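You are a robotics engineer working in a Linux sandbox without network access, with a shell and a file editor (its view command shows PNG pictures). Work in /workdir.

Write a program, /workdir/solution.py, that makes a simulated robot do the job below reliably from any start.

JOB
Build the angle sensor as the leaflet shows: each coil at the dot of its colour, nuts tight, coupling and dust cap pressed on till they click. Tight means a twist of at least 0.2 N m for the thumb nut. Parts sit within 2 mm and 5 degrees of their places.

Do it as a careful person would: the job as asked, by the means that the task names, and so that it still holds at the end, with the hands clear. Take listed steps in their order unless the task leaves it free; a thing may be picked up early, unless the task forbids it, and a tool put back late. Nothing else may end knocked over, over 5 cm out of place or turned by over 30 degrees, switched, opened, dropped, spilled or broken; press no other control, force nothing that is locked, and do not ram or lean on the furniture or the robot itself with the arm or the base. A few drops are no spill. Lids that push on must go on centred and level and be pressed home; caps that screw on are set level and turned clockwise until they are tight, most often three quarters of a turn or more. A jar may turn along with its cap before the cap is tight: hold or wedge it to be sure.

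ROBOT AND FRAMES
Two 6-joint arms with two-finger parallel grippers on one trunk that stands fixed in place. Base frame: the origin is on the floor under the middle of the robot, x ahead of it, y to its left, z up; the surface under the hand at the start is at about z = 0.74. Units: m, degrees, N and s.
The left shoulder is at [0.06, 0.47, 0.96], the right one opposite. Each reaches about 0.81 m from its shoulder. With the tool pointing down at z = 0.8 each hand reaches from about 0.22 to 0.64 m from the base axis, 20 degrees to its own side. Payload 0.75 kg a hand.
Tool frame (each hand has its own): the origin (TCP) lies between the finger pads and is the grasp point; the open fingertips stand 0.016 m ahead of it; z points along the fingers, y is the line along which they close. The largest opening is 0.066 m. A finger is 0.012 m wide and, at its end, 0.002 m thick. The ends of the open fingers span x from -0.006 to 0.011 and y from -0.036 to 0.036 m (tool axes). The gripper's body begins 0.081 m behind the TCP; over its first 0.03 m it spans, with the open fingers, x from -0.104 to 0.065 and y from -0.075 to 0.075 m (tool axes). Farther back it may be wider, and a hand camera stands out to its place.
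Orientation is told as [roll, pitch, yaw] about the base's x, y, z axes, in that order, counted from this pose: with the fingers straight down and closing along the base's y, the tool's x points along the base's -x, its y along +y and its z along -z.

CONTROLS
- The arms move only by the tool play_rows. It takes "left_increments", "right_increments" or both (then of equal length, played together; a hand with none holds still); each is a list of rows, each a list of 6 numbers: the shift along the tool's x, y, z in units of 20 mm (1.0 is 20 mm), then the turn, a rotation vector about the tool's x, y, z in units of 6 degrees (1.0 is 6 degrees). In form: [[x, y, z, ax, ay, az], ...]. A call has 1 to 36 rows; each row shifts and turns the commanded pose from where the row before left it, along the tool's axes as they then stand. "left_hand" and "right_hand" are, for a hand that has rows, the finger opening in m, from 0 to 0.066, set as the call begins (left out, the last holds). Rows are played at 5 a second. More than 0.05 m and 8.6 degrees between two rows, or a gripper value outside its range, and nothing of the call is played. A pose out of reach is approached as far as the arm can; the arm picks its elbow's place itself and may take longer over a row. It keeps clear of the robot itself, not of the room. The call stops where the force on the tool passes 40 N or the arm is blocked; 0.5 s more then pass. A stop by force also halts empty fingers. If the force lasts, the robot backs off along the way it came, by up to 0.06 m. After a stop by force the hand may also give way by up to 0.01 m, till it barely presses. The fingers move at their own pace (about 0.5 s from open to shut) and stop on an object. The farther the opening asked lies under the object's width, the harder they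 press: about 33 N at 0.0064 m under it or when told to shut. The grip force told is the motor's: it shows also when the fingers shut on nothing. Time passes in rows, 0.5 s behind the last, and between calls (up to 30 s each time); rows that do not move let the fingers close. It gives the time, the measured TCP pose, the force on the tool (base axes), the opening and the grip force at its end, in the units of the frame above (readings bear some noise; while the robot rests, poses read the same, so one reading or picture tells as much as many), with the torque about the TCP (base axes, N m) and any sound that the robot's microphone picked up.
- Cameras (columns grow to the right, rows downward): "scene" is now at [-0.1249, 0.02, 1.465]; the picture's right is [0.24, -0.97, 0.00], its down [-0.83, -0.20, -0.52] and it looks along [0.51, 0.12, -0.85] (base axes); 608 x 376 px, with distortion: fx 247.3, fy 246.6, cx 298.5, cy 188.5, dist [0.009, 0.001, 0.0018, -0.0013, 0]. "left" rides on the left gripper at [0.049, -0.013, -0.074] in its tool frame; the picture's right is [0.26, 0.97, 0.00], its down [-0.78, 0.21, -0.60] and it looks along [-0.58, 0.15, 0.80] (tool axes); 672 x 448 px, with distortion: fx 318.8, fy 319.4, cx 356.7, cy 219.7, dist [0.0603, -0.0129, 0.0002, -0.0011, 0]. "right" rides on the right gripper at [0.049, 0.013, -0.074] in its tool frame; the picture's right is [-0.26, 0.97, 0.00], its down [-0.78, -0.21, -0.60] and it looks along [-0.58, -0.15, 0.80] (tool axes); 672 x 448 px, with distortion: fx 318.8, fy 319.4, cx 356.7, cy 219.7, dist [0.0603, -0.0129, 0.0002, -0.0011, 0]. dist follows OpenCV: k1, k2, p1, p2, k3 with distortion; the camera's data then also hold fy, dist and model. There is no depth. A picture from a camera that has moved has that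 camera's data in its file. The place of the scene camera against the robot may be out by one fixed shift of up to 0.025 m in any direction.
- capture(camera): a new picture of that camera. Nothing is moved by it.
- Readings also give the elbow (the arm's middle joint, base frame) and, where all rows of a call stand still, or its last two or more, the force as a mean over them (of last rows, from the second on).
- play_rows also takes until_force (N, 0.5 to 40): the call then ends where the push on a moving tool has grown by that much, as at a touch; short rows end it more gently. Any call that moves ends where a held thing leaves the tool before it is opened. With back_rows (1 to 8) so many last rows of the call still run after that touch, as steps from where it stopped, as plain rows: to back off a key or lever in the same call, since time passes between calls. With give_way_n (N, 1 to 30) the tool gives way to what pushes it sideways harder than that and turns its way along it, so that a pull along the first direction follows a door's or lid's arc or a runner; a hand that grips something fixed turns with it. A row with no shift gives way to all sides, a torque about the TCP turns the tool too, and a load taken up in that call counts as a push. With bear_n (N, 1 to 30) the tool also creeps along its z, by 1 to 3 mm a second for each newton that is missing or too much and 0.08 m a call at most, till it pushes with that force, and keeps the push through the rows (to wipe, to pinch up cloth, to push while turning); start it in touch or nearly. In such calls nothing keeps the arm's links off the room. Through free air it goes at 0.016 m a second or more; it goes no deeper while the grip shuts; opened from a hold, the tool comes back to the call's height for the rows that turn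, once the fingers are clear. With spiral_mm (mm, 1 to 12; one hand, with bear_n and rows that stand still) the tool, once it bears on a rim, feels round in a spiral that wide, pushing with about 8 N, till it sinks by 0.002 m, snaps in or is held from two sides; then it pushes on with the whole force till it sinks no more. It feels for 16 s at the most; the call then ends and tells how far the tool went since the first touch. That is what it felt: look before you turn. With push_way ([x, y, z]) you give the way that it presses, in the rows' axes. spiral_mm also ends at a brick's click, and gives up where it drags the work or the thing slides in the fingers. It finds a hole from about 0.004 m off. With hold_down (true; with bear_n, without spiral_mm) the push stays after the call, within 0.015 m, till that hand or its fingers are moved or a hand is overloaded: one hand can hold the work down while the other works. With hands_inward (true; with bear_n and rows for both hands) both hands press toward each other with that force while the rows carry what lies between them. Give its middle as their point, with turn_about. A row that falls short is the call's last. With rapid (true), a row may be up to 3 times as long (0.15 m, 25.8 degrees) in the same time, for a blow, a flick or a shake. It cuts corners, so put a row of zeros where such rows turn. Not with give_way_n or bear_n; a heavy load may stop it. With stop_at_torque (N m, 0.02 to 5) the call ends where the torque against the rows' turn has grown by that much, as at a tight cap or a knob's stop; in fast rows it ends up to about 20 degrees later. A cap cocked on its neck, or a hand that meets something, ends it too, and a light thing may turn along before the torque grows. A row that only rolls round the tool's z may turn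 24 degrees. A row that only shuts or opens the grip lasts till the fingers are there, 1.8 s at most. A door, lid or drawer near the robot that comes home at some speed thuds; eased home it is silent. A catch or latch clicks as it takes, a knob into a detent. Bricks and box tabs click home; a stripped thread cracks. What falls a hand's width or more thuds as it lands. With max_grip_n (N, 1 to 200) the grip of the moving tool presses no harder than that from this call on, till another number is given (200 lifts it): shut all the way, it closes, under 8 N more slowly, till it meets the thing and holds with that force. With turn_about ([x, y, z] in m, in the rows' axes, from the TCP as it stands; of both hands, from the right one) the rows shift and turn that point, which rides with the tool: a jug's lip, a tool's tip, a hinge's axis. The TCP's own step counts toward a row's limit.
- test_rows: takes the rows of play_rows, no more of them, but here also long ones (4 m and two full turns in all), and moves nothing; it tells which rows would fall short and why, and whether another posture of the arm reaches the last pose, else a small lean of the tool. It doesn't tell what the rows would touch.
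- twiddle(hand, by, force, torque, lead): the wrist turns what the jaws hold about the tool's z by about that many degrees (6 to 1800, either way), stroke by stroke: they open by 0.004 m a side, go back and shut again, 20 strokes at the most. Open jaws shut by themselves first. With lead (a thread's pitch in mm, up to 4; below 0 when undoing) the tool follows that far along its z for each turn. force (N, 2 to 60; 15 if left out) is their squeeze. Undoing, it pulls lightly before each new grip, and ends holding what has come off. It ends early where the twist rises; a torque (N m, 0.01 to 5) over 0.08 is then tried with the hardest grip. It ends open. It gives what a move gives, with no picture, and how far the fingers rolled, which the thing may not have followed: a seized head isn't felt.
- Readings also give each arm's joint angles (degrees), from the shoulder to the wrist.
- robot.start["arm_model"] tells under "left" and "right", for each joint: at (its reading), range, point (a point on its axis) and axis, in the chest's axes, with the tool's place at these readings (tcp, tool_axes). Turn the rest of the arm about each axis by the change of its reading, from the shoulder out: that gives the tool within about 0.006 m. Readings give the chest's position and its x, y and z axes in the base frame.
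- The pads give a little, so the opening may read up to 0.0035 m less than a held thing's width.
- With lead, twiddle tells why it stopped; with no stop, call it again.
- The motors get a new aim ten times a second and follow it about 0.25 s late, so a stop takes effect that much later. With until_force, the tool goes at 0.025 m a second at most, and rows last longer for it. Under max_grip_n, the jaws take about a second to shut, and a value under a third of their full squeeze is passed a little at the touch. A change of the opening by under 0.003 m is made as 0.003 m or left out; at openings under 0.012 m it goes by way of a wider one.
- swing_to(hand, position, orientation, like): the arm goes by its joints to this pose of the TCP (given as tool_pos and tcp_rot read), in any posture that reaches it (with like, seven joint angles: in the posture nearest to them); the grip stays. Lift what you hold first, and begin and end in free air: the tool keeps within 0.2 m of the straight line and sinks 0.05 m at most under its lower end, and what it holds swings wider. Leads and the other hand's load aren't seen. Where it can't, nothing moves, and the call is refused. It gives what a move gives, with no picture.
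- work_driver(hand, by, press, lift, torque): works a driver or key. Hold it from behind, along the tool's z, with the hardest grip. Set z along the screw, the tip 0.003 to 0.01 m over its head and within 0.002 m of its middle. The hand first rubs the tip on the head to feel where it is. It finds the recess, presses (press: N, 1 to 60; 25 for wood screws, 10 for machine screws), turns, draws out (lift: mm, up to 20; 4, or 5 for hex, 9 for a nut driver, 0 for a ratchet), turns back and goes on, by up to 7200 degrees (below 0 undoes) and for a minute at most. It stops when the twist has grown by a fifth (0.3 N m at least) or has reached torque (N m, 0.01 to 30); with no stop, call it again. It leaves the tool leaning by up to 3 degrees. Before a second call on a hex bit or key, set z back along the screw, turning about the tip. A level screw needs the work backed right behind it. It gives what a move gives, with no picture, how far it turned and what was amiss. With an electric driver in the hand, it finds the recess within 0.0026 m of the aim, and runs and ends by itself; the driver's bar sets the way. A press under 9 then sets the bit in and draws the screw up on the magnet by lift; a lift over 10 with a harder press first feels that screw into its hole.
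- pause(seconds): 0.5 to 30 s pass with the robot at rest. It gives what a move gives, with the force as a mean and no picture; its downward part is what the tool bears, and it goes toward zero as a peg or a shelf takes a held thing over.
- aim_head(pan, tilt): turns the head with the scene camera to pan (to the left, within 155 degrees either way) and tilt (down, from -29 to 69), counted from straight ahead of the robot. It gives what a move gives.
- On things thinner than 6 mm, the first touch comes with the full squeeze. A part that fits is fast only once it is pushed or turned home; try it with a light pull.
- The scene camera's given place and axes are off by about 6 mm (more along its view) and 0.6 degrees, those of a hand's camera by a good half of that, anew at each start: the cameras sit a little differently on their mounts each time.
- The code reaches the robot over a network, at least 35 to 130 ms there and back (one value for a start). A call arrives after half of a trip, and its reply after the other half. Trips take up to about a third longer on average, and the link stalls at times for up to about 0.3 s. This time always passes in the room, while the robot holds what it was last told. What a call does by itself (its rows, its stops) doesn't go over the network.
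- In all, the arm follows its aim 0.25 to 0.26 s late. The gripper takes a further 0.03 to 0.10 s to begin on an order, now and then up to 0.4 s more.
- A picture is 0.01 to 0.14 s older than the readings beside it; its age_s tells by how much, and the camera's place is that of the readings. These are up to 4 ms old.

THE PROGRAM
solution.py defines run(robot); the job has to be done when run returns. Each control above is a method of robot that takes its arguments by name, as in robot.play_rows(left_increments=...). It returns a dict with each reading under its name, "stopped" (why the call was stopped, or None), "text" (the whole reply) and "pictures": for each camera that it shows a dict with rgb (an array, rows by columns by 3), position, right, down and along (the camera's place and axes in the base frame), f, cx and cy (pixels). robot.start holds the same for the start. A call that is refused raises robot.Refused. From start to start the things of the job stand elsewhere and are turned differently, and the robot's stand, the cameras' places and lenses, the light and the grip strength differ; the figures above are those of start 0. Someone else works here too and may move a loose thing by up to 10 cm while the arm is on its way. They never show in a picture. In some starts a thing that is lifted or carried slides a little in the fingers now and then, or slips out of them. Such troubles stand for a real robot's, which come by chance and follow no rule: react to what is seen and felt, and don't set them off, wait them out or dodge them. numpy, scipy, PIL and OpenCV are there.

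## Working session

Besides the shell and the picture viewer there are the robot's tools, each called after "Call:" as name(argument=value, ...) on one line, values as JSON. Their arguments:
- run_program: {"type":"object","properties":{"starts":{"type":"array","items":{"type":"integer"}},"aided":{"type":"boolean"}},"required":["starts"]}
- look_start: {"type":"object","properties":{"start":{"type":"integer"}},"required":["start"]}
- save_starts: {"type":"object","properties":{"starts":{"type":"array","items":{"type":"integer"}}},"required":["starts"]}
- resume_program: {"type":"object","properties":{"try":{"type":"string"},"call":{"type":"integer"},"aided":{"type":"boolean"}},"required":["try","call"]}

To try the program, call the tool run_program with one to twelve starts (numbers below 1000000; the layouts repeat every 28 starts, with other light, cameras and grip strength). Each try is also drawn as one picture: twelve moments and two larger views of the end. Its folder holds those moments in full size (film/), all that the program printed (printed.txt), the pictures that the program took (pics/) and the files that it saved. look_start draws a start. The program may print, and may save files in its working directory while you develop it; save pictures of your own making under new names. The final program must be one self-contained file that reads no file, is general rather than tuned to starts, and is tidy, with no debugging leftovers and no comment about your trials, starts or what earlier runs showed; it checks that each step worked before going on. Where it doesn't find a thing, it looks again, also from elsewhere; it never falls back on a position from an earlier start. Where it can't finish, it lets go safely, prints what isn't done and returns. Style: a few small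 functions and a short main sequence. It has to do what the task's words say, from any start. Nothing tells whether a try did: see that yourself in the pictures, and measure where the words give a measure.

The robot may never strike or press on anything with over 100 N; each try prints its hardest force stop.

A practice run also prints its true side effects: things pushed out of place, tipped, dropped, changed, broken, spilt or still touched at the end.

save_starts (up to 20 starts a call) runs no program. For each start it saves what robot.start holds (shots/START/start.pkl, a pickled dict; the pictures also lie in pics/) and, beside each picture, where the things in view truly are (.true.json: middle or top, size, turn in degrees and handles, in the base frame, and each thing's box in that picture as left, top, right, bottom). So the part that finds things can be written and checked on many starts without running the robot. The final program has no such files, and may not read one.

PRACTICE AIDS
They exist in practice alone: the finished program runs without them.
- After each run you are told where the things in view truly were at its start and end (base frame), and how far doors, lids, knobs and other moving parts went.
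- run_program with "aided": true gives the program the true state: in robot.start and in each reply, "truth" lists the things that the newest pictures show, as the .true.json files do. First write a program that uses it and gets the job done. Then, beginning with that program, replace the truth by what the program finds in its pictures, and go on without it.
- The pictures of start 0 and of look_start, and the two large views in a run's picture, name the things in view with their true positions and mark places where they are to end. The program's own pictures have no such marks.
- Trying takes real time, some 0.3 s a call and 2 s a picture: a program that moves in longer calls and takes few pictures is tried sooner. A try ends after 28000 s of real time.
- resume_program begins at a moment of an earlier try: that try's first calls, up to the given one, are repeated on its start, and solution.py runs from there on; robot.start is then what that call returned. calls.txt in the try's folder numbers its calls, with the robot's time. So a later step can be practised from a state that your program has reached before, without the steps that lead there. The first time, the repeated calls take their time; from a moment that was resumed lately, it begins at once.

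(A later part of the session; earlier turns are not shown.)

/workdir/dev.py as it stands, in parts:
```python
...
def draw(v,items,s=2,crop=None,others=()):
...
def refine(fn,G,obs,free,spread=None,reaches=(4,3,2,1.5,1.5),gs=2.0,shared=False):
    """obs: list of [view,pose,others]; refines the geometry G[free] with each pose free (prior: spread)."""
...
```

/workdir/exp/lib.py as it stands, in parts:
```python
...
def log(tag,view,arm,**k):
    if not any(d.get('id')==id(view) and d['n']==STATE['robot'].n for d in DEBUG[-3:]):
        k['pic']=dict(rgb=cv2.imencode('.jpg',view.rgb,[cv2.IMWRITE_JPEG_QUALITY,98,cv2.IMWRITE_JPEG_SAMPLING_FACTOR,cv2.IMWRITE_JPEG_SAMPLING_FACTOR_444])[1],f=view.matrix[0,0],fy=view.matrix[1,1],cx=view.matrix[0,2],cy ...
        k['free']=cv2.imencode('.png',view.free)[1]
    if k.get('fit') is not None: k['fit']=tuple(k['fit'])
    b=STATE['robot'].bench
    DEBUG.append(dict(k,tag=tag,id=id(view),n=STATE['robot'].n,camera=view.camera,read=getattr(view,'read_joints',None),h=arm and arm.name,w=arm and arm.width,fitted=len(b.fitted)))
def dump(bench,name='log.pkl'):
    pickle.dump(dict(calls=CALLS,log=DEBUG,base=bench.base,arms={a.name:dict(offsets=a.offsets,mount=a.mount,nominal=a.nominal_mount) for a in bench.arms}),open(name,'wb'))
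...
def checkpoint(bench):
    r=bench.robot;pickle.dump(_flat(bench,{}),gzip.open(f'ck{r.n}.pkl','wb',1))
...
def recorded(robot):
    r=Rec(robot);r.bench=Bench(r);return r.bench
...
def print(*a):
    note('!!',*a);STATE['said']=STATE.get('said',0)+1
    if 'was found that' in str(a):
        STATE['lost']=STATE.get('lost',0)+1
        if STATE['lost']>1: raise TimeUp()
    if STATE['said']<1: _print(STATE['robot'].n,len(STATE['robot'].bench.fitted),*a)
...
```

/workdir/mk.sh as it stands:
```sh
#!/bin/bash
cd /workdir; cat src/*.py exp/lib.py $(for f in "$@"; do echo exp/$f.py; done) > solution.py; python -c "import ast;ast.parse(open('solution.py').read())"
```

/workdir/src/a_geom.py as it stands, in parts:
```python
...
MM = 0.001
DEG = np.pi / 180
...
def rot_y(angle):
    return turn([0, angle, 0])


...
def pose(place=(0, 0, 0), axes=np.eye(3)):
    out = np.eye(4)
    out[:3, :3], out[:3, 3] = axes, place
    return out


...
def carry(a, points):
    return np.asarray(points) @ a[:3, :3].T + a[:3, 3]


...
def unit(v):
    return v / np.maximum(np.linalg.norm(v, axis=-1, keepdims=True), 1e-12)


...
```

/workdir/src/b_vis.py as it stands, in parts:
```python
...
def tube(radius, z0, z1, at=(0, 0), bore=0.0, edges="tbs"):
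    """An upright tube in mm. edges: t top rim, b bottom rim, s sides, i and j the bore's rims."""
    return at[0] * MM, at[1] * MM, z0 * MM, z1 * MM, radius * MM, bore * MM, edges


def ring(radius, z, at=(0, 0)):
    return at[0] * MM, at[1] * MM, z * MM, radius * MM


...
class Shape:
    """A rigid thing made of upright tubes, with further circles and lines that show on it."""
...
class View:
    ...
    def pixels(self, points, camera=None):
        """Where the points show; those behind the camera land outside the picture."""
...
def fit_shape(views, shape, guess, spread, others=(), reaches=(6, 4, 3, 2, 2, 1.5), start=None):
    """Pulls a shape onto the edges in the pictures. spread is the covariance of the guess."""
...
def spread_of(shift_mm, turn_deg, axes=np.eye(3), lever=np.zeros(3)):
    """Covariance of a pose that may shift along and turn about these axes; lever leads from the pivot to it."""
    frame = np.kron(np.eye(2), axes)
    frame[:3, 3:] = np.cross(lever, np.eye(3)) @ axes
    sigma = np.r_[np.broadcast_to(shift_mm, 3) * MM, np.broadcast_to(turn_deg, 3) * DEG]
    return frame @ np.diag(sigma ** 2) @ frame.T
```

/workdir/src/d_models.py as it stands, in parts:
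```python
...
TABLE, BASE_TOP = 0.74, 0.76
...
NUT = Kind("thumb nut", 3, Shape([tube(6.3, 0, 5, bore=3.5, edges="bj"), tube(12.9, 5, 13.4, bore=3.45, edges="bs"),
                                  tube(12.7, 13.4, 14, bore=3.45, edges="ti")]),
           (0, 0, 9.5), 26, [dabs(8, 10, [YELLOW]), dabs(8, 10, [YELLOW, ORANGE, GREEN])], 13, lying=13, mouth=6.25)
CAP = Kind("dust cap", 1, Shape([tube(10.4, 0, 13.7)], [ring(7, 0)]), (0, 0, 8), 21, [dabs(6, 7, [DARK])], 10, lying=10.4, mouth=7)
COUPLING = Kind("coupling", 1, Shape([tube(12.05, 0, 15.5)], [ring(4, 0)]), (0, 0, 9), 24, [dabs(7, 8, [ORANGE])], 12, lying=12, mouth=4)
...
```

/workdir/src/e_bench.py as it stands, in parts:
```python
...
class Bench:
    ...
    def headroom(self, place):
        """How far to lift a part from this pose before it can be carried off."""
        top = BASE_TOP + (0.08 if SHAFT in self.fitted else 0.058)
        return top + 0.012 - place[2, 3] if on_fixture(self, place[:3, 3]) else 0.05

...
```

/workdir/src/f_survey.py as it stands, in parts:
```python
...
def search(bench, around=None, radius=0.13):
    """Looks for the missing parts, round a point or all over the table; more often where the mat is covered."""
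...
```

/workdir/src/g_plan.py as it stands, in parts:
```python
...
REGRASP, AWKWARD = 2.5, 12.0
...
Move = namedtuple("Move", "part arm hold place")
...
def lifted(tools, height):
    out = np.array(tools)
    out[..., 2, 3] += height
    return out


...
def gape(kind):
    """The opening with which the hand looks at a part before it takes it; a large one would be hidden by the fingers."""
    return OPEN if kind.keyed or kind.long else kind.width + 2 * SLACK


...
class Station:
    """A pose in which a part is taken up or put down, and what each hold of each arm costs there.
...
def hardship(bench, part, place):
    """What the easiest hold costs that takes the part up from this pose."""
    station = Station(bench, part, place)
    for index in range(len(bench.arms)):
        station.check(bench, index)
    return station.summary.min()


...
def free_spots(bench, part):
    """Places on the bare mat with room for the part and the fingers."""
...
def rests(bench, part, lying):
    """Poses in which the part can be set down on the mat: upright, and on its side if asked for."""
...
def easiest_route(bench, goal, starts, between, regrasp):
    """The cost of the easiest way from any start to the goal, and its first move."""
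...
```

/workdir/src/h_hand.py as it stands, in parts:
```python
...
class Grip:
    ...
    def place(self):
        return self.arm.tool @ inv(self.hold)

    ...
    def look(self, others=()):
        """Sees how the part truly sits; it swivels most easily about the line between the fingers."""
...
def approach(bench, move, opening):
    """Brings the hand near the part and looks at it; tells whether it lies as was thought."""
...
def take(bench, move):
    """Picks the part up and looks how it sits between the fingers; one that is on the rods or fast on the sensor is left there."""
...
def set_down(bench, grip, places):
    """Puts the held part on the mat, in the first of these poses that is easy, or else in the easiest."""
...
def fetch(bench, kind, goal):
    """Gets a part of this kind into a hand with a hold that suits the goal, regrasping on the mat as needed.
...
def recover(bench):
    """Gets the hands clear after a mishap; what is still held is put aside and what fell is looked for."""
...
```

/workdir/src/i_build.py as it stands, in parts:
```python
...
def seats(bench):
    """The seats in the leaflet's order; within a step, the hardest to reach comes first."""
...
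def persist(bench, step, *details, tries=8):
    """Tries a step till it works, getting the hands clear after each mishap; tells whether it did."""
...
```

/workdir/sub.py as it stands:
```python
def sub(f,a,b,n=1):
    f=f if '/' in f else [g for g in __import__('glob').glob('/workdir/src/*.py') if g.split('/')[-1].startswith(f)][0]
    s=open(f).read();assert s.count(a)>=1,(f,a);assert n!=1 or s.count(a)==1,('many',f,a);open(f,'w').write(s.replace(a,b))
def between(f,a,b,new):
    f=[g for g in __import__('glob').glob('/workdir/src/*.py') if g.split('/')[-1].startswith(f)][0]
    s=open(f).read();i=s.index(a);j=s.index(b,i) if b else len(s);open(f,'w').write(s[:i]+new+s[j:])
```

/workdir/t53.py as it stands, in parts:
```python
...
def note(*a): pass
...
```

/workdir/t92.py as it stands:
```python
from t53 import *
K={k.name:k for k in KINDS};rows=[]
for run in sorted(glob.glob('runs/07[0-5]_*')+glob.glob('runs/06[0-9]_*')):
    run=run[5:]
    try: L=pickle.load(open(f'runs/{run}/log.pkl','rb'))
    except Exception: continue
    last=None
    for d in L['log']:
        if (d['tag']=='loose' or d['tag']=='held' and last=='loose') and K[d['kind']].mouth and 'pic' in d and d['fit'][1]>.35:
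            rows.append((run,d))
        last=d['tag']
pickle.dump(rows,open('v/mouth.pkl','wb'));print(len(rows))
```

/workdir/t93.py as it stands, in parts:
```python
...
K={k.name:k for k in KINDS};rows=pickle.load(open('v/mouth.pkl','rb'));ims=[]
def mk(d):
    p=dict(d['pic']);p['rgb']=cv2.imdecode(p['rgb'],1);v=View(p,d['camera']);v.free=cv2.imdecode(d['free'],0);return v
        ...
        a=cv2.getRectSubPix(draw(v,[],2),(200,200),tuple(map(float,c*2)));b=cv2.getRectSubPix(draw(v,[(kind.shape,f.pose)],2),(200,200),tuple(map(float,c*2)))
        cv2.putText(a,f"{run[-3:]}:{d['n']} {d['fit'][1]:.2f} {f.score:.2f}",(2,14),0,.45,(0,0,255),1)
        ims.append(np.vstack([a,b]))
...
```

```bash
cd /workdir && cat > t95.py <<'E'
from t93 import *
out=[]
for run,d in rows:
    v=mk(d);place=d['fit'][0];kind=K[d['kind']]
    facing = -unit(v.camera[:3, 3] - place[:3, 3]) @ place[:3, 2]
    if abs(facing)<.35: continue
    under, top = [place, place @ kind.turn_over][::1 if facing > 0 else -1]
    fs=[fit_shape([v], kind.shape, p, spread_of(1, 4, lever=p[:3, 3] - carry(p, kind.grip))) for p in (under,top)]
    m=fit_shape([v], kind.mouth, fs[0].pose, spread_of(0.4, 0.3), (), (2, 1.5))
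    bad=(run=='071_start131' and d['n']>780 or run=='075_start146' and d['n']>1080) and d['kind']=='thumb nut'
    out.append((d['kind'],bad,round(m.score,2),round(fs[0].score-fs[1].score,2),run,d['n'],d['tag']))
for k in('thumb nut','dust cap','coupling'):
    O=sorted([o for o in out if o[0]==k],key=lambda o:-(o[2]+o[3]))
    for o in O[:20 if k[0]=='t' else 4]: print(*o)
E
python t95.py
```

```text
thumb nut True 0.79 0.01 075_start146 1085 loose
thumb nut True 0.69 0.1 071_start131 845 loose
thumb nut True 0.67 0.05 075_start146 1093 held
thumb nut True 0.67 0.01 071_start131 867 loose
thumb nut True 0.62 0.02 075_start146 1087 loose
thumb nut True 0.62 -0.0 071_start131 791 loose
thumb nut True 0.56 0.04 075_start146 1127 loose
thumb nut True 0.59 -0.01 071_start131 878 held
thumb nut True 0.46 0.06 071_start131 842 loose
thumb nut True 0.47 -0.01 071_start131 855 held
thumb nut True 0.35 -0.02 071_start131 865 loose
thumb nut False 0.22 -0.12 067_start150 525 held
thumb nut False 0.22 -0.16 071_start131 653 loose
thumb nut False 0.18 -0.13 067_start150 519 loose
thumb nut False 0.16 -0.12 071_start142 504 loose
thumb nut False 0.22 -0.19 067_start44 681 held
thumb nut False 0.18 -0.15 071_start131 523 loose
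thumb nut False 0.24 -0.21 071_start141 511 held
thumb nut False 0.23 -0.21 067_start130 553 held
thumb nut False 0.23 -0.21 075_start143 585 loose
dust cap False 0.04 -0.2 075_start146 1180 loose
dust cap False 0.02 -0.21 067_start44 873 loose
dust cap False 0.01 -0.2 071_start134 706 loose
dust cap False 0.02 -0.21 071_start137 686 loose
coupling False 0.12 -0.19 071_start135 888 held
coupling False 0.05 -0.14 067_start150 804 loose
coupling False 0.08 -0.18 075_start148 680 held
coupling False 0.09 -0.19 071_start139 808 held
```

```bash
cd /workdir && cat > ed.py <<'E'
from sub import *
between('f','    spread = spread_of(1, 4, lever=under[:3, 3]','\n\ndef recognise','''    fits = [fit_shape([view], kind.shape, way, spread_of(1, 4, lever=way[:3, 3] - carry(way, kind.grip)), others) for way in (under, top)]
    mouth = fit_shape([view], kind.mouth, fits[0].pose, spread_of(0.4, 0.3), others, (2, 1.5))
    note("mouth", kind.name, float(mouth.score), float(fits[0].score - fits[1].score), mouth.count, float(facing))
    return place if mouth.count < 12 else under if mouth.score + fits[0].score - fits[1].score > 0.22 else top
''')
E
python ed.py
cat > exp/flip.py <<'E'
def run(robot):
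    bench=recorded(robot)
    try:
        persist(bench,look_round,tries=3);checkpoint(bench)
        for kind in (NUT,CAP,COUPLING):
            seat=[s for s in seats(bench) if s.kind is kind][0]
            def goal(part):
                place = lifted(bench.base @ seat.pose, seat.short)
                return Station(bench, part, place, bench.headroom(place), 5, 60 * DEG * (seat.kind is NUT))
            try:
                note('===== flip',kind.name)
                part=min([p for p in bench.parts if p.kind is kind],key=lambda p:hardship(bench,p,p.pose))
                spots=free_spots(bench,part)
                def down(part): 
                    S=[Station(bench,part,pose(np.r_[s,TABLE+kind.height],rot_y(np.pi))) for s in spots]
                    return min(S,key=lambda s:s.summary.min())
                g=down(part)
                for k in range(6):
                    starts=[Station(bench,part,part.pose,.05)]
                    between=[Station(bench, part, place) for place in rests(bench, part, True)]
                    cost,first=easiest_route(bench,g,starts,between,REGRASP+.5*k)
                    if first is None: note('no route');break
                    start,arm,hold,place=first;move=Move(part,bench.arms[arm],hold,place)
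                    if not approach(bench,move,gape(kind)):
                        if part not in bench.parts: part=[p for p in bench.parts if p.kind is kind][-1]
                        continue
                    grip=take(bench,move)
                    set_down(bench,grip,[g.place if place is None else place])
                    if place is None: break
                note('===== flipped',part.middle/MM,int(np.arccos(np.clip(part.pose[2,2],-1,1))/DEG))
                bench.parts.remove(part);search(bench,part.middle,.1);checkpoint(bench)
                keep=[p for p in bench.parts if p.kind is kind][:-1]
                for p in keep: p.kind=copy.copy(kind);p.kind.name='x'
                for p in keep: bench.fitted.append(kind)
                grip=fetch(bench,kind,goal)
                note('RESULT',kind.name,int(np.arccos(np.clip(grip.place[2,2],-1,1))/DEG),int(np.arccos(np.clip(-grip.hold[2,2],-1,1))/DEG))
                set_down(bench,grip,rests(bench,grip.part,False))
                v=grip.arm.look();log('survey',v,grip.arm)
                for p in keep: p.kind=kind;bench.fitted.remove(kind)
            except Mishap as e:
                note('!!',e)
                with contextlib.suppress(Mishap): recover(bench)
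    finally: dump(bench)
E
./mk.sh flip
```

```text
(no output)
```

Call:
run_program(starts=[0,3,9,14], aided=true)

```text
start 0: the program ran to its end; ended at 436 s after 252 calls; force stops 0; side effects: none; picture: runs/076_start0/film.png
truly, at the start (base frame, m): coil middle [0.328, 0.26, 0.759], turned 67.0 degrees; coil middle [0.262, 0.366, 0.753], turned -124.0 degrees; coil middle [0.266, 0.177, 0.759], turned -90.0 degrees; coil middle [0.418, 0.148, 0.753], turned 80.0 degrees; coil middle [0.247, 0.225, 0.753], turned 107.0 degrees; coil middle [0.317, 0.411, 0.753], turned -1.0 degrees; ball bearing middle [0.517, -0.137, 0.745], turned -89.0 degrees; ball bearing middle [0.573, -0.11, 0.745], turned 113.0 degrees; magnet shaft middle [0.578, 0.025, 0.779], turned -77.0 degrees; spacer middle [0.544, 0.114, 0.759], turned -112.0 degrees; spacer middle [0.472, -0.169, 0.759], turned 136.0 degrees; spacer middle [0.612, 0.326, 0.759], turned 155.0 degrees; round circuit board middle [0.302, -0.296, 0.763], turned -155.0 degrees; end plate middle [0.491, -0.318, 0.751], turned 96.0 degrees; thumb nut middle [0.273, 0.082, 0.747], turned -62.0 degrees; thumb nut middle [0.241, 0.006, 0.747], turned -85.0 degrees
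truly, at the end (base frame, m): coil middle [0.328, 0.26, 0.759], turned 67.0 degrees; coil middle [0.262, 0.366, 0.753], turned -124.0 degrees; coil middle [0.266, 0.177, 0.759], turned -90.0 degrees; coil middle [0.418, 0.148, 0.753], turned 80.0 degrees; coil middle [0.247, 0.225, 0.753], turned 107.0 degrees; coil middle [0.317, 0.411, 0.753], turned -1.0 degrees; ball bearing middle [0.517, -0.137, 0.745], turned -89.0 degrees; ball bearing middle [0.573, -0.11, 0.745], turned 113.0 degrees; magnet shaft middle [0.578, 0.025, 0.779], turned -77.0 degrees; spacer middle [0.544, 0.114, 0.759], turned -112.0 degrees; spacer middle [0.472, -0.169, 0.759], turned 136.0 degrees; spacer middle [0.612, 0.326, 0.759], turned 155.0 degrees; round circuit board middle [0.302, -0.295, 0.763], turned -155.0 degrees; end plate middle [0.491, -0.318, 0.751], turned 96.0 degrees; thumb nut middle [0.273, 0.082, 0.747], turned -62.0 degrees; thumb nut middle [0.472, 0.203, 0.753], turned 152.0 degrees

start 3: the program ran to its end; ended at 494 s after 282 calls; force stops 0; side effects: none; picture: runs/076_start3/film.png
truly, at the start (base frame, m): coil middle [0.439, 0.258, 0.759], turned -79.0 degrees; coil middle [0.399, 0.372, 0.753], turned 20.0 degrees; coil middle [0.426, 0.204, 0.759], turned -89.0 degrees; coil middle [0.466, 0.144, 0.756], turned -130.0 degrees; coil middle [0.342, 0.191, 0.753], turned -123.0 degrees; coil middle [0.568, 0.317, 0.753], turned -5.0 degrees; ball bearing middle [0.327, 0.274, 0.745], turned -40.0 degrees; ball bearing middle [0.635, 0.092, 0.745], turned 56.0 degrees; magnet shaft middle [0.554, 0.159, 0.779], turned -173.0 degrees; spacer middle [0.401, 0.429, 0.759], turned -8.0 degrees; spacer middle [0.662,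 0.291, 0.759], turned 77.0 degrees; spacer middle [0.532, 0.356, 0.759], turned -28.0 degrees; round circuit board middle [0.45, -0.41, 0.753], turned -71.0 degrees; end plate middle [0.687, -0.304, 0.751], turned -38.0 degrees; thumb nut middle [0.369, 0.074, 0.747], turned 43.0 degrees; thumb nut middle [0.381, -0.101, 0.747], turned -39.0 degrees
truly, at the end (base frame, m):

start 9: the program ran to its end; ended at 393 s after 219 calls; force stops 0; side effects: none; picture: runs/076_start9/film.png
truly, at the start (base frame, m): coil middle [0.304, 0.316, 0.759], turned 101.0 degrees; coil middle [0.267, 0.437, 0.753], turned 168.0 degrees; coil middle [0.261, 0.227, 0.759], turned 70.0 degrees; coil middle [0.31, 0.193, 0.756], turned -41.0 degrees; coil middle [0.256, 0.28, 0.759], turned -5.0 degrees; coil middle [0.41, 0.394, 0.753], turned 173.0 degrees; ball bearing middle [0.531, 0.391, 0.745], turned -99.0 degrees; ball bearing middle [0.249, -0.006, 0.745], turned 76.0 degrees; magnet shaft middle [0.356, 0.229, 0.759], turned 166.0 degrees; spacer middle [0.425, 0.257, 0.759], turned 69.0 degrees; spacer middle [0.424, 0.432, 0.759], turned -111.0 degrees; spacer middle [0.314, 0.422, 0.759], turned -83.0 degrees; round circuit board middle [0.239, -0.219, 0.763], turned -163.0 degrees; end plate middle [0.44, -0.274, 0.751], turned -4.0 degrees; thumb nut middle [0.248, 0.166, 0.747], turned -124.0 degrees; thumb nut middle [0.233, 0.057, 0.747], turned -6.0 degrees
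truly, at the end (base frame, m): coil middle [0.304, 0.316, 0.759], turned 101.0 degrees; coil middle [0.267, 0.437, 0.753], turned 168.0 degrees; coil middle [0.261, 0.227, 0.759], turned 70.0 degrees; coil middle [0.31, 0.193, 0.756], turned -41.0 degrees; coil middle [0.256, 0.28, 0.759], turned -5.0 degrees; coil middle [0.408, 0.415, 0.752], turned -176.0 degrees; ball bearing middle [0.531, 0.391, 0.745], turned -99.0 degrees; ball bearing middle [0.249, -0.006, 0.745], turned 76.0 degrees; magnet shaft middle [0.356, 0.229, 0.759], turned 166.0 degrees; spacer middle [0.425, 0.257, 0.759], turned 69.0 degrees; spacer middle [0.424, 0.432, 0.759], turned -112.0 degrees; spacer middle [0.314, 0.422, 0.759], turned -83.0 degrees; round circuit board middle [0.239, -0.219, 0.763], turned -163.0 degrees; end plate middle [0.44, -0.274, 0.751], turned -4.0 degrees; thumb nut middle [0.233, 0.057, 0.747], turned -6.0 degrees; shaft coupling middle [0.284, -0.101, 0.748], turned -56.0 degrees

start 14: the program ran to its end; ended at 413 s after 225 calls; force stops 0; side effects: none; picture: runs/076_start14/film.png
truly, at the start (base frame, m): coil middle [0.485, 0.348, 0.756], turned 24.0 degrees; coil middle [0.496, 0.474, 0.753], turned -171.0 degrees; coil middle [0.428, 0.349, 0.759], turned 1.0 degrees; coil middle [0.518, 0.299, 0.753], turned -63.0 degrees; coil middle [0.429, 0.394, 0.759], turned -138.0 degrees; coil middle [0.498, 0.417, 0.752], turned -99.0 degrees; ball bearing middle [0.344, 0.334, 0.745], turned -147.0 degrees; ball bearing middle [0.604, -0.075, 0.745], turned -96.0 degrees; magnet shaft middle [0.708, 0.268, 0.779], turned -80.0 degrees; spacer middle [0.646, 0.203, 0.759], turned 143.0 degrees; spacer middle [0.566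, 0.441, 0.759], turned -82.0 degrees; spacer middle [0.397, 0.225, 0.759], turned 24.0 degrees; round circuit board middle [0.377, -0.154, 0.762], turned 60.0 degrees; end plate middle [0.631, -0.283, 0.751], turned 34.0 degrees; thumb nut middle [0.366, 0.161, 0.747], turned 23.0 degrees; thumb nut middle [0.333, 0.052, 0.747], turned -85.0 degrees
truly, at the end (base frame, m): coil middle [0.485, 0.348, 0.756], turned 24.0 degrees; coil middle [0.496, 0.474, 0.753], turned -171.0 degrees; coil middle [0.428, 0.349, 0.759], turned 1.0 degrees; coil middle [0.429, 0.394, 0.759], turned -138.0 degrees; coil middle [0.498, 0.417, 0.752], turned -99.0 degrees; ball bearing middle [0.344, 0.334, 0.745], turned -147.0 degrees; ball bearing middle [0.604, -0.075, 0.745], turned -96.0 degrees; magnet shaft middle [0.708, 0.268, 0.779], turned -80.0 degrees; spacer middle [0.646, 0.203, 0.759], turned 143.0 degrees; spacer middle [0.397, 0.225, 0.759], turned 24.0 degrees; round circuit board middle [0.377, -0.154, 0.762], turned 60.0 degrees; end plate middle [0.631, -0.283, 0.751], turned 34.0 degrees; thumb nut middle [0.366, 0.161, 0.747], turned 23.0 degrees; shaft coupling middle [0.341, -0.036, 0.748], turned 122.0 degrees; dust cap middle [0.341, 0.092, 0.747], turned 39.0 degrees; angle sensor housing middle [0.52, 0.1, 0.785], turned -90.0 degrees
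```

```bash
cd /workdir; for s in 0 3; do echo "#### $s"; awk '/===== flip /{f=1} f' runs/076_start$s/notes.txt | grep -v travel | cut -c1-110; done
```

```text
#### 0
89 ===== flip thumb nut
89 route thumb nut 2 left 7.46 45.0 1.0 1.1684788
92 loose 0.52 0 [0.0,-1.4,-2.2,-1.4,-3.1,137.6]
92 mouth thumb nut 0.19 -0.3 23 -0.65
92 route thumb nut 2 left 8.15 45.0 1.19 1.1684788
94 loose 0.75 0 [0.1,-0.4,-0.3,-0.1,-0.0,0.1]
94 mouth thumb nut 0.1 -0.31 23 -0.63
97 gripped 25.3 [-0.5,-0.3,-1.6] q3 102.22
99 held 0.78 75 [-0.7,0.0,1.2,-0.2,-0.4,0.4]
99 mouth thumb nut 0.21 -0.38 23 -0.4
101 held 0.76 75 [-0.0,-0.0,0.2,-0.1,0.5,0.2]
106 route thumb nut 1 left 2.79 135.0 1.17 1.6245989
108 loose 0.49 0 [2.7,-1.6,0.4,-0.1,-0.0,0.2]
108 mouth thumb nut 0.49 0.03 23 0.81
112 gripped 24.9 [-2.0,1.1,-1.1] q3 71.3
114 held 0.57 90 [1.0,-0.2,-0.2,0.7,-0.3,1.4]
114 mouth thumb nut 0.36 0.05 23 0.93
116 held 0.69 91 [0.1,0.2,1.0,-0.3,-3.3,-0.6]
122 ===== flipped [303.0,123.0,747.0] 180
127 found thumb nut 0.77 [304.8,120.8,746.0] 0
127 route thumb nut 1 left 0.82 20.0 0.25 0.5643611
130 loose 0.62 0 [0.6,0.8,-3.0,1.4,0.2,0.1]
130 mouth thumb nut 0.4 -0.08 23 -0.84
130 route thumb nut 2 left 8.94 135.0 1.49 1.1666666
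132 loose 0.6 0 [0.9,0.1,-17.9,0.3,178.2,-0.5]
132 mouth thumb nut 0.72 0.06 23 -0.95
139 gripped 24.9 [-0.3,-0.2,0.2] q3 111.64
141 held 0.68 93 [0.0,-0.3,1.5,-0.7,-4.5,-1.5]
141 mouth thumb nut 0.65 0.03 23 0.91
143 held 0.58 93 [0.1,-0.2,-1.0,0.3,2.9,0.6]
148 route thumb nut 1 left 3.78 40.0 1.73 2.0485017
150 loose 0.57 0 [1.3,-1.3,-2.1,-0.3,0.2,0.8]
150 mouth thumb nut 0.12 -0.16 23 -0.46
156 !! something is in the way of the fingers
158 ===== flip dust cap
158 route dust cap 2 left 7.96 50.0 1.61 1.0844686
160 loose 0.87 0 [0.8,-1.0,-0.9,-1.1,1.9,-0.0]
160 mouth dust cap 0.01 -0.22 25 -0.56
163 gripped 20.5 [0.6,-0.8,-0.0] q3 64.46
165 held 0.72 48 [-0.3,-0.1,1.0,0.0,-0.4,-0.0]
167 held 0.89 46 [0.6,-0.3,-1.0,0.1,1.2,-0.3]
174 route dust cap 1 left 2.83 135.0 1.5 1.336075
176 loose 0.72 0 [5.4,11.9,-0.6,122.0,-69.6,112.1]
176 mouth dust cap 0.45 -0.12 25 -0.84
176 route dust cap 1 left 2.98 135.0 1.64 1.336075
178 loose 0.69 0 [6.5,11.9,0.1,156.2,-89.2,3.8]
178 mouth dust cap 0.48 -0.11 25 -0.85
184 gripped 20.5 [1.7,0.3,-0.6] q3 96.12
186 held 0.63 69 [-0.3,-0.3,-0.1,-0.1,-0.5,-0.2]
186 mouth dust cap 0.29 -0.23 24 0.94
186 !! there is no place to put the dust cap down
190 held 0.81 42 [-0.4,0.0,0.5,0.2,-2.5,0.3]
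196 ===== flip coupling
196 route coupling 2 right 7.41 45.0 1.23 1.2237071
199 loose 0.87 0 [1.1,2.0,-1.2,1.6,-1.9,0.0]
199 mouth coupling 0.0 -0.14 16 -0.61
203 gripped 23.3 [-0.7,0.8,-1.2] q3 120.75
205 held 0.81 53 [-0.7,0.4,-0.9,0.1,0.6,-0.1]
205 mouth coupling 0.17 -0.15 16 -0.38
207 held 0.86 53 [-0.0,-0.1,0.6,-0.1,-0.8,0.1]
213 route coupling 1 right 2.46 135.0 1.23 1.2388139
215 loose 0.71 0 [1.5,-15.6,0.2,159.7,-0.1,76.7]
215 mouth coupling 0.57 -0.07 16 -0.83
215 route coupling 1 right 2.69 135.0 1.45 1.2388139
217 loose 0.7 0 [-0.5,-15.3,0.5,-179.1,3.4,1.0]
217 mouth coupling 0.68 -0.07 16 -0.86
222 gripped 23.3 [0.1,-0.4,-0.6] q3 106.66
224 held 0.74 67 [-0.1,0.2,-0.7,-0.3,1.1,-0.4]
224 mouth coupling 0.36 -0.13 16 0.95
226 held 0.76 67 [0.2,-0.1,0.5,0.1,-2.0,0.1]
234 ===== flipped [330.0,-144.0,747.7] 180
239 found coupling 0.96 [330.9,-146.0,748.1] 0
239 route coupling 1 right 0.27 10.0 0.07 0.19529435
242 loose 0.91 0 [-0.0,1.2,0.1,1.0,0.8,0.1]
242 mouth coupling 0.9 -0.0 16 -0.91
242 route coupling 2 right 8.9 135.0 1.24 1.2129478
244 loose 0.87 0 [-0.5,0.1,-16.1,0.6,179.7,0.3]
244 mouth coupling 0.76 -0.01 16 -0.96
250 !! something is in the way of the fingers
#### 3
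85 ===== flip thumb nut
85 route thumb nut 2 left 7.5 45.0 1.05 1.1646922
88 loose 0.73 0 [-1.6,-0.8,-0.2,-3.7,2.0,0.1]
88 mouth thumb nut 0.19 -0.2 23 -0.64
99 gripped 25.1 [0.8,-0.1,-0.0] q3 65.99
101 held 0.84 77 [-0.1,0.0,0.4,0.1,-0.4,-0.2]
101 mouth thumb nut 0.29 -0.33 23 -0.42
103 held 0.78 78 [0.1,-0.0,-0.1,0.1,0.5,-0.2]
108 route thumb nut 1 right 2.82 135.0 1.19 1.6244993
111 loose 0.41 0 [2.5,16.3,0.2,-124.4,1.9,-128.4]
111 mouth thumb nut 0.4 -0.03 23 -0.83
111 route thumb nut 1 right 2.91 135.0 1.29 1.6244993
113 loose 0.47 0 [-0.5,-0.0,-0.2,1.7,-0.0,-0.5]
113 mouth thumb nut 0.42 -0.02 23 0.79
118 gripped 24.8 [0.9,0.4,-0.3] q3 94.34
120 held 0.62 91 [0.5,0.8,-0.0,0.8,2.4,1.3]
120 mouth thumb nut 0.46 0.04 23 0.96
122 held 0.64 91 [0.1,0.0,-0.2,0.4,-0.5,0.7]
128 ===== flipped [342.0,-141.0,747.0] 179
133 found thumb nut 0.63 [341.4,-138.3,746.6] 177
133 route thumb nut 2 right 9.52 135.0 1.73 1.159634
136 loose 0.63 0 [1.3,-0.1,-3.7,5.0,1.1,-0.4]
136 mouth thumb nut 0.73 0.09 23 0.96
142 !! something is in the way of the fingers
144 ===== flip dust cap
144 route dust cap 2 right 8.27 45.0 1.54 1.4589717
146 loose 0.9 0 [0.1,0.6,0.4,-0.1,0.5,-0.1]
146 mouth dust cap 0.03 -0.22 25 -0.61
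153 gripped 20.5 [-1.7,-1.1,-0.8] q3 68.46
155 held 0.95 47 [-0.4,0.3,0.5,-0.2,-0.2,0.3]
155 mouth dust cap 0.02 -0.32 25 -0.39
157 held 0.85 47 [-0.4,-0.1,0.9,0.2,-1.4,-0.4]
164 route dust cap 1 left 2.8 135.0 1.46 1.3359772
167 loose 0.34 0 [8.1,-3.2,0.7,3.8,-0.2,0.8]
173 found dust cap 0.7 [399.3,-12.6,749.2] 21
173 route dust cap 2 right 7.64 55.0 0.6 0.77880585
176 loose 0.64 0 [-2.8,9.9,6.8,40.4,-74.9,113.4]
176 mouth dust cap 0.04 -0.19 25 -0.66
176 route dust cap 1 left 3.08 135.0 1.74 1.3359772
179 loose 0.74 0 [0.0,-13.1,0.8,0.3,0.9,-179.7]
179 mouth dust cap 0.54 -0.11 25 -0.87
179 route dust cap 1 left 2.73 135.0 1.4 1.3359772
181 loose 0.72 0 [0.3,-14.0,-0.4,179.7,1.0,-2.3]
181 mouth dust cap 0.65 -0.07 25 -0.85
185 gripped 20.2 [2.1,-2.0,0.3] q3 86.29
187 held 0.49 67 [0.0,-0.1,-0.4,-0.0,-1.3,-0.0]
187 mouth dust cap 0.2 -0.24 25 0.94
187 !! there is no place to put the dust cap down
191 held 0.97 41 [-0.3,-0.0,0.0,0.3,-2.8,0.6]
197 ===== flip coupling
197 route coupling 2 right 7.25 45.0 1.07 1.223727
200 loose 0.88 0 [-0.7,-1.2,-0.5,1.1,0.5,0.0]
200 mouth coupling 0.01 -0.14 16 -0.64
207 gripped 23.5 [-0.5,0.7,-0.4] q3 131.6
209 held 0.85 54 [0.4,0.5,-1.1,-0.2,0.6,0.4]
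209 mouth coupling 0.06 -0.18 16 -0.39
211 held 0.91 53 [0.1,-0.1,0.2,-0.1,-0.4,0.2]
217 route coupling 1 right 2.5 135.0 1.26 1.2386253
219 loose 0.68 0 [-3.5,15.7,-0.6,-100.6,-63.3,134.0]
219 mouth coupling 0.78 -0.09 16 -0.82
219 route coupling 1 right 2.85 135.0 1.61 1.2386253
221 loose 0.65 0 [-8.1,12.9,0.9,-153.8,-93.4,3.1]
221 mouth coupling 0.44 -0.08 16 -0.84
226 gripped 23.3 [-0.1,1.0,-0.5] q3 115.12
228 held 0.69 66 [-0.1,0.3,-0.6,0.5,2.3,0.9]
228 mouth coupling 0.46 -0.07 16 0.96
230 held 0.8 65 [0.0,0.1,-0.2,-0.2,1.7,-0.4]
238 ===== flipped [339.0,-312.0,747.7] 180
242 found coupling 0.96 [339.0,-311.3,749.7] 1
242 route coupling 1 right 0.98 25.0 0.25 0.73184025
244 loose 0.79 0 [0.3,0.4,-1.9,-1.1,0.6,-0.0]
244 mouth coupling 0.9 0.0 16 -0.83
244 route coupling 2 right 8.89 135.0 1.23 1.2126935
246 loose 0.88 0 [-0.4,-0.2,-15.8,0.1,-179.7,1.5]
246 mouth coupling 0.91 -0.02 16 -0.95
252 gripped 23.2 [0.9,0.8,0.5] q3 146.18
254 held 0.65 67 [0.6,-0.1,0.5,-0.8,-0.6,-1.4]
254 mouth coupling 0.32 -0.13 16 0.94
256 held 0.71 52 [-0.5,0.2,1.2,0.4,1.8,0.6]
262 route coupling 1 right 4.0 45.0 1.24 2.7637362
262 route coupling 1 right 4.0 45.0 1.24 2.7637362
264 loose 0.66 0 [-1.4,2.1,0.0,-0.5,-0.3,-0.1]
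264 mouth coupling 0.72 -0.01 16 -0.38
264 route coupling 1 right 3.96 45.0 1.2 2.7637362
266 loose 0.69 0 [0.8,-0.9,1.1,1.0,0.6,0.0]
266 mouth coupling 0.08 -0.11 16 -0.38
271 gripped 23.2 [0.1,0.2,-1.2] q3 109.69
273 held 0.88 53 [-0.6,0.4,1.7,-0.0,-0.7,0.1]
273 mouth coupling 0.11 -0.18 16 -0.42
273 RESULT coupling 89 44
275 held 0.83 53 [0.2,-0.2,-0.7,0.0,0.9,-0.0]
```

```bash
cd /workdir && for s in 9 14; do echo "#### $s"; awk '/===== flip /{f=1} f' runs/076_start$s/notes.txt | grep -v 'travel\|held' | cut -c1-90; done; python show.py s2 c200 076_start0 176 178 186 215 224 242 244 076_start3 181 187 246 254 264 266 167
```

```text
#### 9
88 ===== flip thumb nut
88 route thumb nut 2 left 8.61 -40.0 1.05 1.977485
91 loose 0.74 0 [0.0,-0.4,1.9,2.4,5.0,0.1]
91 mouth thumb nut 0.0 -0.24 23 -0.99
95 gripped 0.0 [1.0,-1.1,0.3] q3 96.53
102 found thumb nut 0.56 [191.0,185.3,749.2] 11
102 !! the fingers did not close on the thumb nut
102 ===== flip dust cap
102 route dust cap 2 left 9.9 55.0 2.26 1.7726275
105 loose 0.89 0 [2.0,-1.8,-1.4,-0.2,-0.9,0.1]
105 mouth dust cap 0.0 -0.23 25 -0.47
114 gripped 20.1 [0.4,0.1,-1.3] q3 64.24
124 route dust cap 1 left 3.5 -135.0 1.58 1.6148508
126 loose 0.68 0 [-5.9,9.9,0.2,31.6,19.8,175.7]
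126 mouth dust cap 0.5 -0.09 25 -0.37
126 route dust cap 1 left 3.23 -135.0 1.32 1.6148508
128 loose 0.71 0 [-6.8,11.8,-0.3,-155.7,-90.1,-0.1]
128 mouth dust cap 0.52 -0.11 25 -0.37
132 gripped 20.3 [-0.3,0.0,-0.0] q3 94.62
143 ===== flipped [255.0,141.0,746.8] 179
147 found dust cap 0.91 [254.2,139.3,746.0] 0
147 route dust cap 1 left 0.12 0.0 0.11 0.010202154
149 loose 0.89 0 [0.6,0.0,0.4,0.1,2.4,0.2]
149 mouth dust cap 0.46 -0.14 25 -0.93
149 route dust cap 2 left 11.81 -135.0 1.58 2.4268794
151 loose 0.91 0 [0.5,0.8,-13.0,0.7,177.0,2.8]
151 mouth dust cap 0.43 -0.19 25 -0.56
156 gripped 20.5 [2.9,-2.3,-0.6] q3 122.0
165 route dust cap 1 left 5.01 -45.0 1.66 3.056187
165 route dust cap 1 left 5.01 -45.0 1.66 3.056187
167 loose 0.72 0 [1.6,1.1,0.9,-0.2,-0.2,0.1]
167 mouth dust cap 0.0 -0.23 25 -0.88
173 gripped 20.5 [-0.3,-1.1,0.9] q3 56.84
175 mouth dust cap 0.0 -0.31 25 -0.96
175 RESULT dust cap 90 45
184 ===== flip coupling
184 route coupling 2 right 8.94 55.0 1.98 0.64455116
187 loose 0.88 0 [-0.1,1.2,0.3,2.8,-0.2,0.2]
187 mouth coupling 0.01 -0.14 16 -0.55
190 gripped 23.2 [1.6,1.7,-0.7] q3 115.17
201 route coupling 1 right 3.82 150.0 2.77 1.042984
204 loose 0.64 0 [2.9,0.4,0.9,-1.2,-0.2,-0.6]
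204 mouth coupling 0.69 -0.01 16 0.92
208 gripped 23.2 [-0.7,1.1,-1.8] q3 114.66
210 mouth coupling 0.36 -0.15 16 0.98
210 !! there is no place to put the coupling down
#### 14
85 ===== flip thumb nut
85 route thumb nut 2 left 7.09 50.0 0.96 0.84943277
88 loose 0.72 0 [1.4,0.8,-3.6,6.3,-4.0,0.2]
88 mouth thumb nut 0.17 -0.19 23 -0.63
88 route thumb nut 2 right 8.14 45.0 1.19 1.1693243
91 loose 0.74 0 [0.6,4.1,0.2,0.3,0.5,0.0]
91 mouth thumb nut 0.12 -0.23 23 -0.62
97 gripped 25.1 [-0.4,-0.7,-2.1] q3 85.57
99 mouth thumb nut 0.33 -0.1 23 -0.4
99 !! there is no place to put the thumb nut down
109 ===== flip dust cap
109 route dust cap 2 left 7.83 50.0 1.49 1.0818721
113 loose 0.91 0 [5.2,-0.8,-3.5,-2.8,-0.8,-0.2]
113 mouth dust cap 0.03 -0.22 25 -0.57
113 route dust cap 2 right 8.61 45.0 1.38 1.4626867
116 loose 0.88 0 [-1.6,0.8,-0.7,-0.8,-0.8,-0.1]
116 mouth dust cap 0.0 -0.22 25 -0.63
122 gripped 20.5 [0.6,-1.1,0.5] q3 88.22
124 mouth dust cap 0.02 -0.34 25 -0.4
131 route dust cap 1 left 2.97 135.0 1.63 1.3359454
134 loose 0.71 0 [4.4,-16.1,-0.3,115.2,2.2,136.7]
134 mouth dust cap 0.56 -0.1 25 -0.84
134 route dust cap 1 left 3.12 135.0 1.78 1.3359454
136 loose 0.71 0 [-0.3,-13.6,0.8,-180.0,0.1,0.2]
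136 mouth dust cap 0.5 -0.1 25 -0.85
140 gripped 20.1 [0.7,-1.3,2.4] q3 115.05
142 mouth dust cap 0.13 -0.27 25 0.94
142 !! there is no place to put the dust cap down
151 ===== flip coupling
151 route coupling 2 left 7.18 45.0 1.0 1.2237008
153 loose 0.91 0 [2.0,-1.0,-3.4,-0.3,2.8,0.0]
153 mouth coupling 0.01 -0.14 16 -0.62
156 gripped 23.5 [0.2,-1.4,-0.3] q3 78.06
158 mouth coupling 0.04 -0.2 16 -0.38
167 route coupling 1 left 2.47 135.0 1.23 1.238629
169 loose 0.73 0 [2.6,0.8,-1.0,-0.3,-0.1,0.3]
169 mouth coupling 0.8 -0.03 16 0.83
174 gripped 23.2 [-0.2,0.8,-0.8] q3 79.27
176 mouth coupling 0.46 -0.09 16 0.95
184 ===== flipped [345.0,210.0,747.7] 180
188 found coupling 0.97 [342.1,209.3,747.6] 0
188 route coupling 1 left 0.32 10.0 0.09 0.2236689
190 loose 0.93 0 [1.5,0.7,0.4,1.2,0.7,0.2]
190 mouth coupling 0.91 -0.0 16 -0.91
190 route coupling 2 left 8.86 135.0 1.19 1.2271769
192 loose 0.86 0 [0.4,0.2,-16.3,0.0,-180.0,-2.6]
192 mouth coupling 0.75 -0.03 16 -0.95
198 gripped 23.5 [0.2,1.0,-0.3] q3 139.31
200 mouth coupling 0.46 -0.16 16 0.94
208 route coupling 1 left 4.0 45.0 1.24 2.7571828
210 loose 0.68 0 [-0.0,-0.2,-0.1,0.1,0.0,-1.0]
210 mouth coupling 0.04 -0.12 16 -0.38
215 gripped 23.4 [-0.9,1.2,-0.1] q3 97.19
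217 mouth coupling 0.02 -0.19 16 -0.39
217 RESULT coupling 89 44Traceback (most recent call last):
  File "/workdir/show.py", line 14, in <module>
    b=restore(R,run,max([c for c in cks if c<n] or cks[:1]));items=[]
  File "<string>", line 81, in restore
  File "<string>", line 73, in _unflat
  File "<string>", line 74, in _unflat
  File "<string>", line 75, in _unflat
  File "<string>", line 75, in <genexpr>
  File "<string>", line 73, in _unflat
  File "<string>", line 74, in _unflat
  File "<string>", line 70, in _unflat
KeyError: 'x'
```

View /workdir/v/a.png

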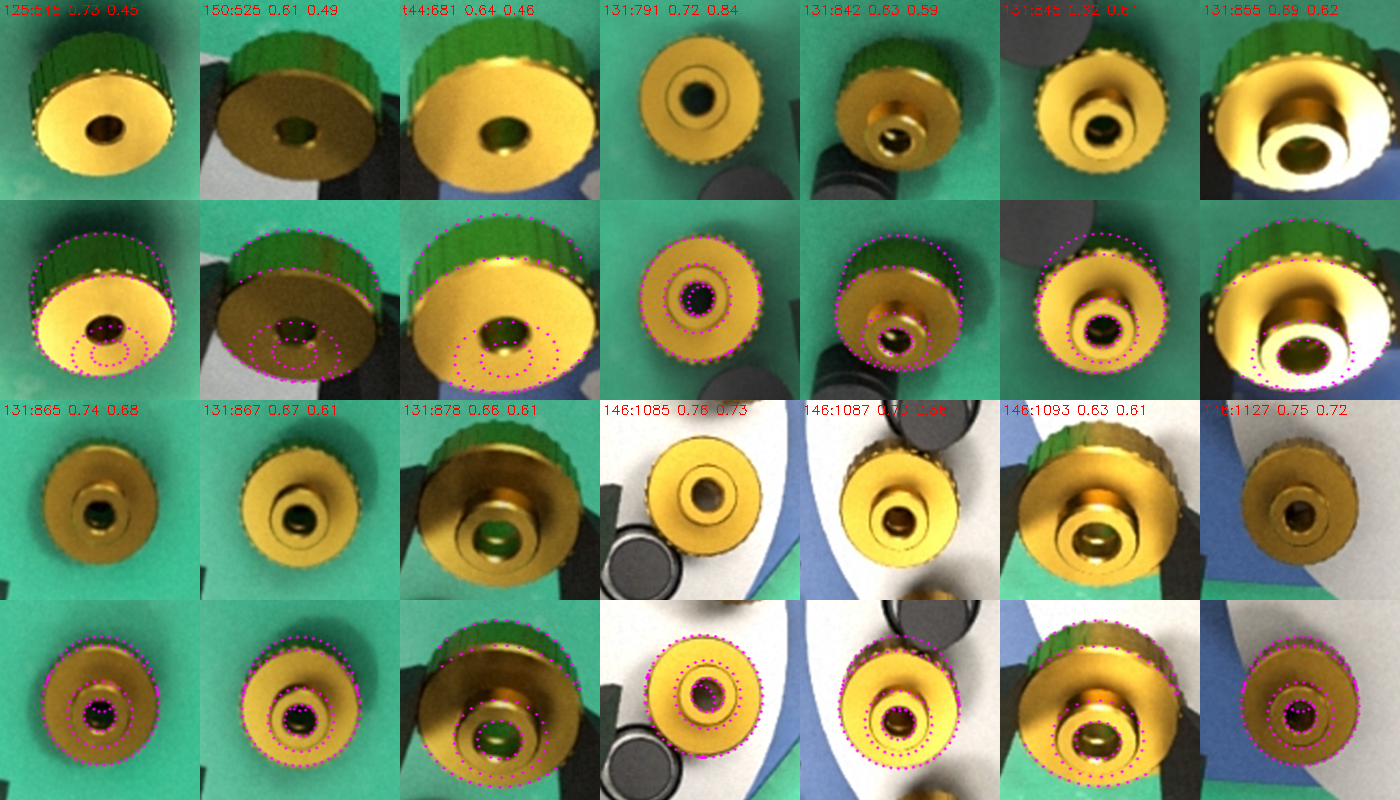

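```bash
cd /workdir && sed -i "s/07\[0-5\]/07[0-6]/" t92.py && python t92.py && cat > t96.py <<'E'
from t93 import *
sel={'076_start0':(176,186,215,224,242,244),'076_start3':(181,187,246,254,264,266),'076_start9':(126,149,151,210),'076_start14':(99,142,134,200)}
for run,d in rows:
    if d['n'] in sel.get(run,()):
        v=mk(d);place=d['fit'][0];kind=K[d['kind']]
        facing = -unit(v.camera[:3, 3] - place[:3, 3]) @ place[:3, 2]
        under, top = [place, place @ kind.turn_over][::1 if facing > 0 else -1]
        f=fit_shape([v], kind.shape, under, spread_of(1, 4, lever=under[:3, 3] - carry(under, kind.grip)))
        c=v.pixels(carry(place,kind.shape.middle))
        a=cv2.getRectSubPix(draw(v,[],2),(200,200),tuple(map(float,c*2)));b=cv2.getRectSubPix(draw(v,[(kind.shape,f.pose)],2),(200,200),tuple(map(float,c*2)))
        cv2.putText(a,f"{run[-3:]}:{d['n']} {d['fit'][1]:.2f} {f.score:.2f}",(2,14),0,.45,(0,0,255),1)
        ims.append(np.vstack([a,b]))
w=7;ims+=[0*ims[0]]*(-len(ims)%w)
cv2.imwrite('v/a.png',np.vstack([np.hstack(ims[k:k+w]) for k in range(0,len(ims),w)]))
E
python t96.py
```

```text
467
```

View /workdir/v/a.png

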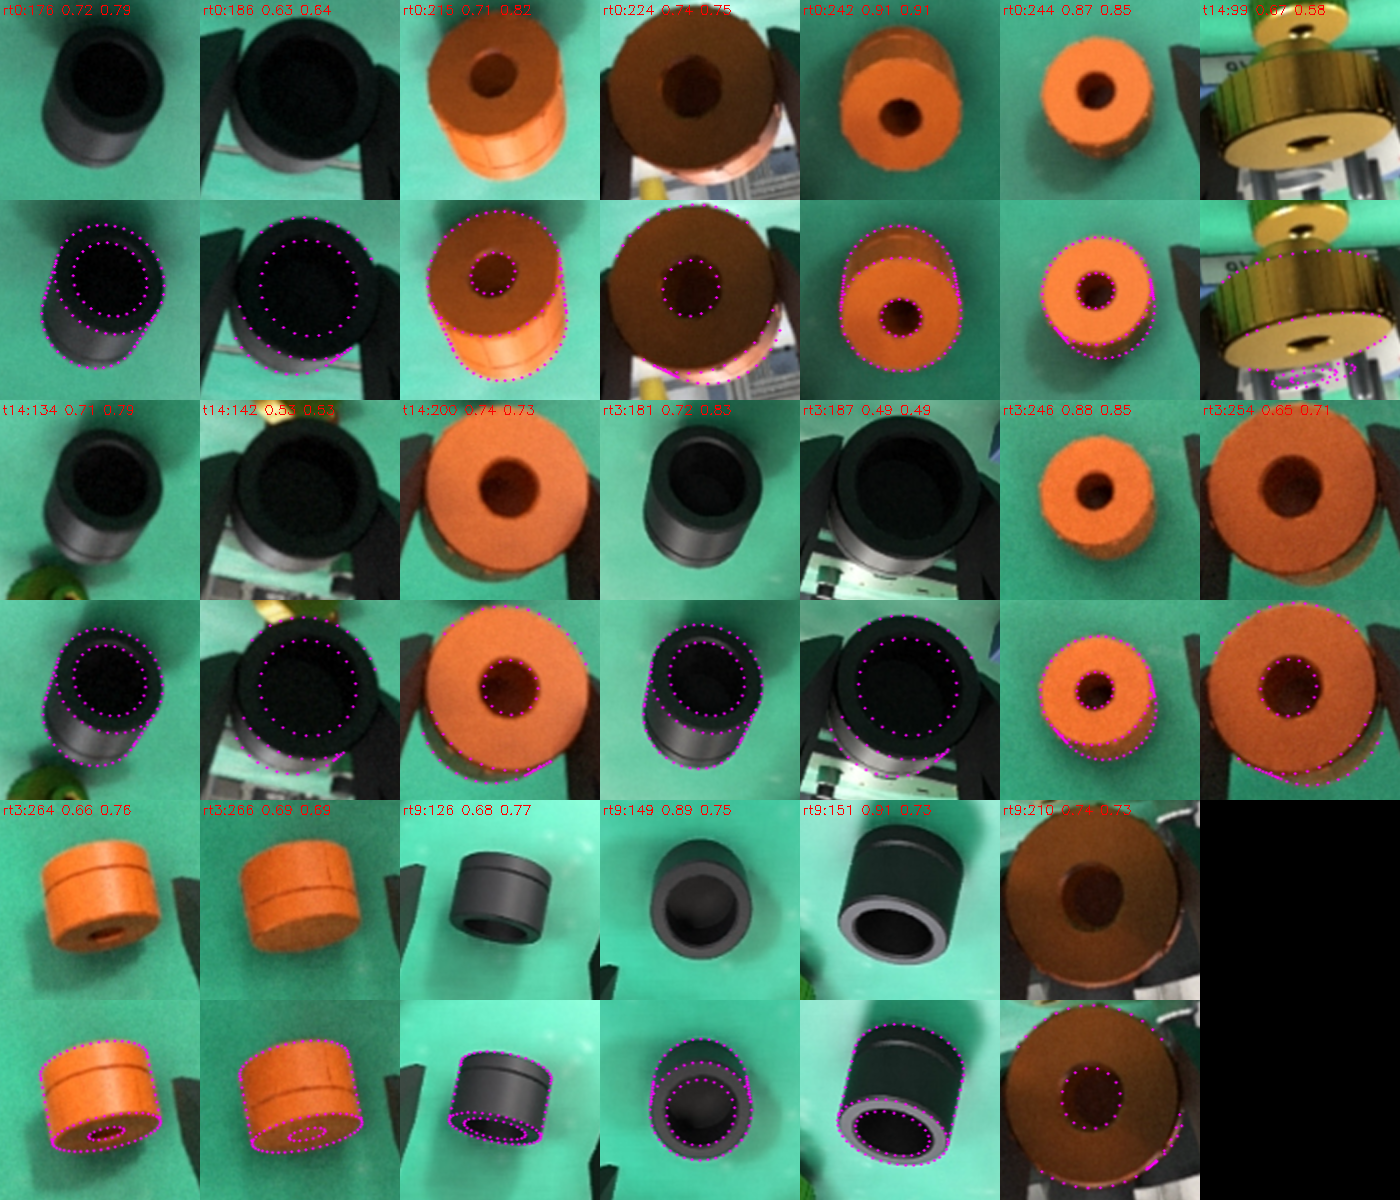

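```bash
cd /workdir && cat > t94.py <<'E'
from t93 import *
UNDER={'076_start0':(108,114,130,132,141,176,178,186,215,217,224,242,244),'076_start3':(111,113,120,136,179,181,187,219,221,228,244,246,254,264),'076_start9':(126,128,149,151,204,210),'076_start14':(134,136,142,169,176,190,192,200)}
if __name__=='__main__':
 for kind,fn,g in((CAP,lambda g:Shape([tube(10.4, 0, 13.7)], [ring(g['r'], 0)]),7.6),(COUPLING,lambda g:Shape([tube(12.05, 0, 15.5)], [ring(g['r'], 0)]),4.2)):
  obs=[]
  for run,d in rows:
    if d['n'] in UNDER.get(run,()) and K[d['kind']] is kind:
        v=mk(d);place=d['fit'][0]
        facing = -unit(v.camera[:3, 3] - place[:3, 3]) @ place[:3, 2]
        obs.append([v,[place, place @ kind.turn_over][::1 if facing > 0 else -1][0]])
  G=refine(fn,dict(r=g),obs,['r'],spread_of(2,4));G=refine(fn,G,obs,['r'],spread_of(2,4))
E
python t94.py
```

```text
r=7.29
r=7.29
r=4.21
r=4.21
```

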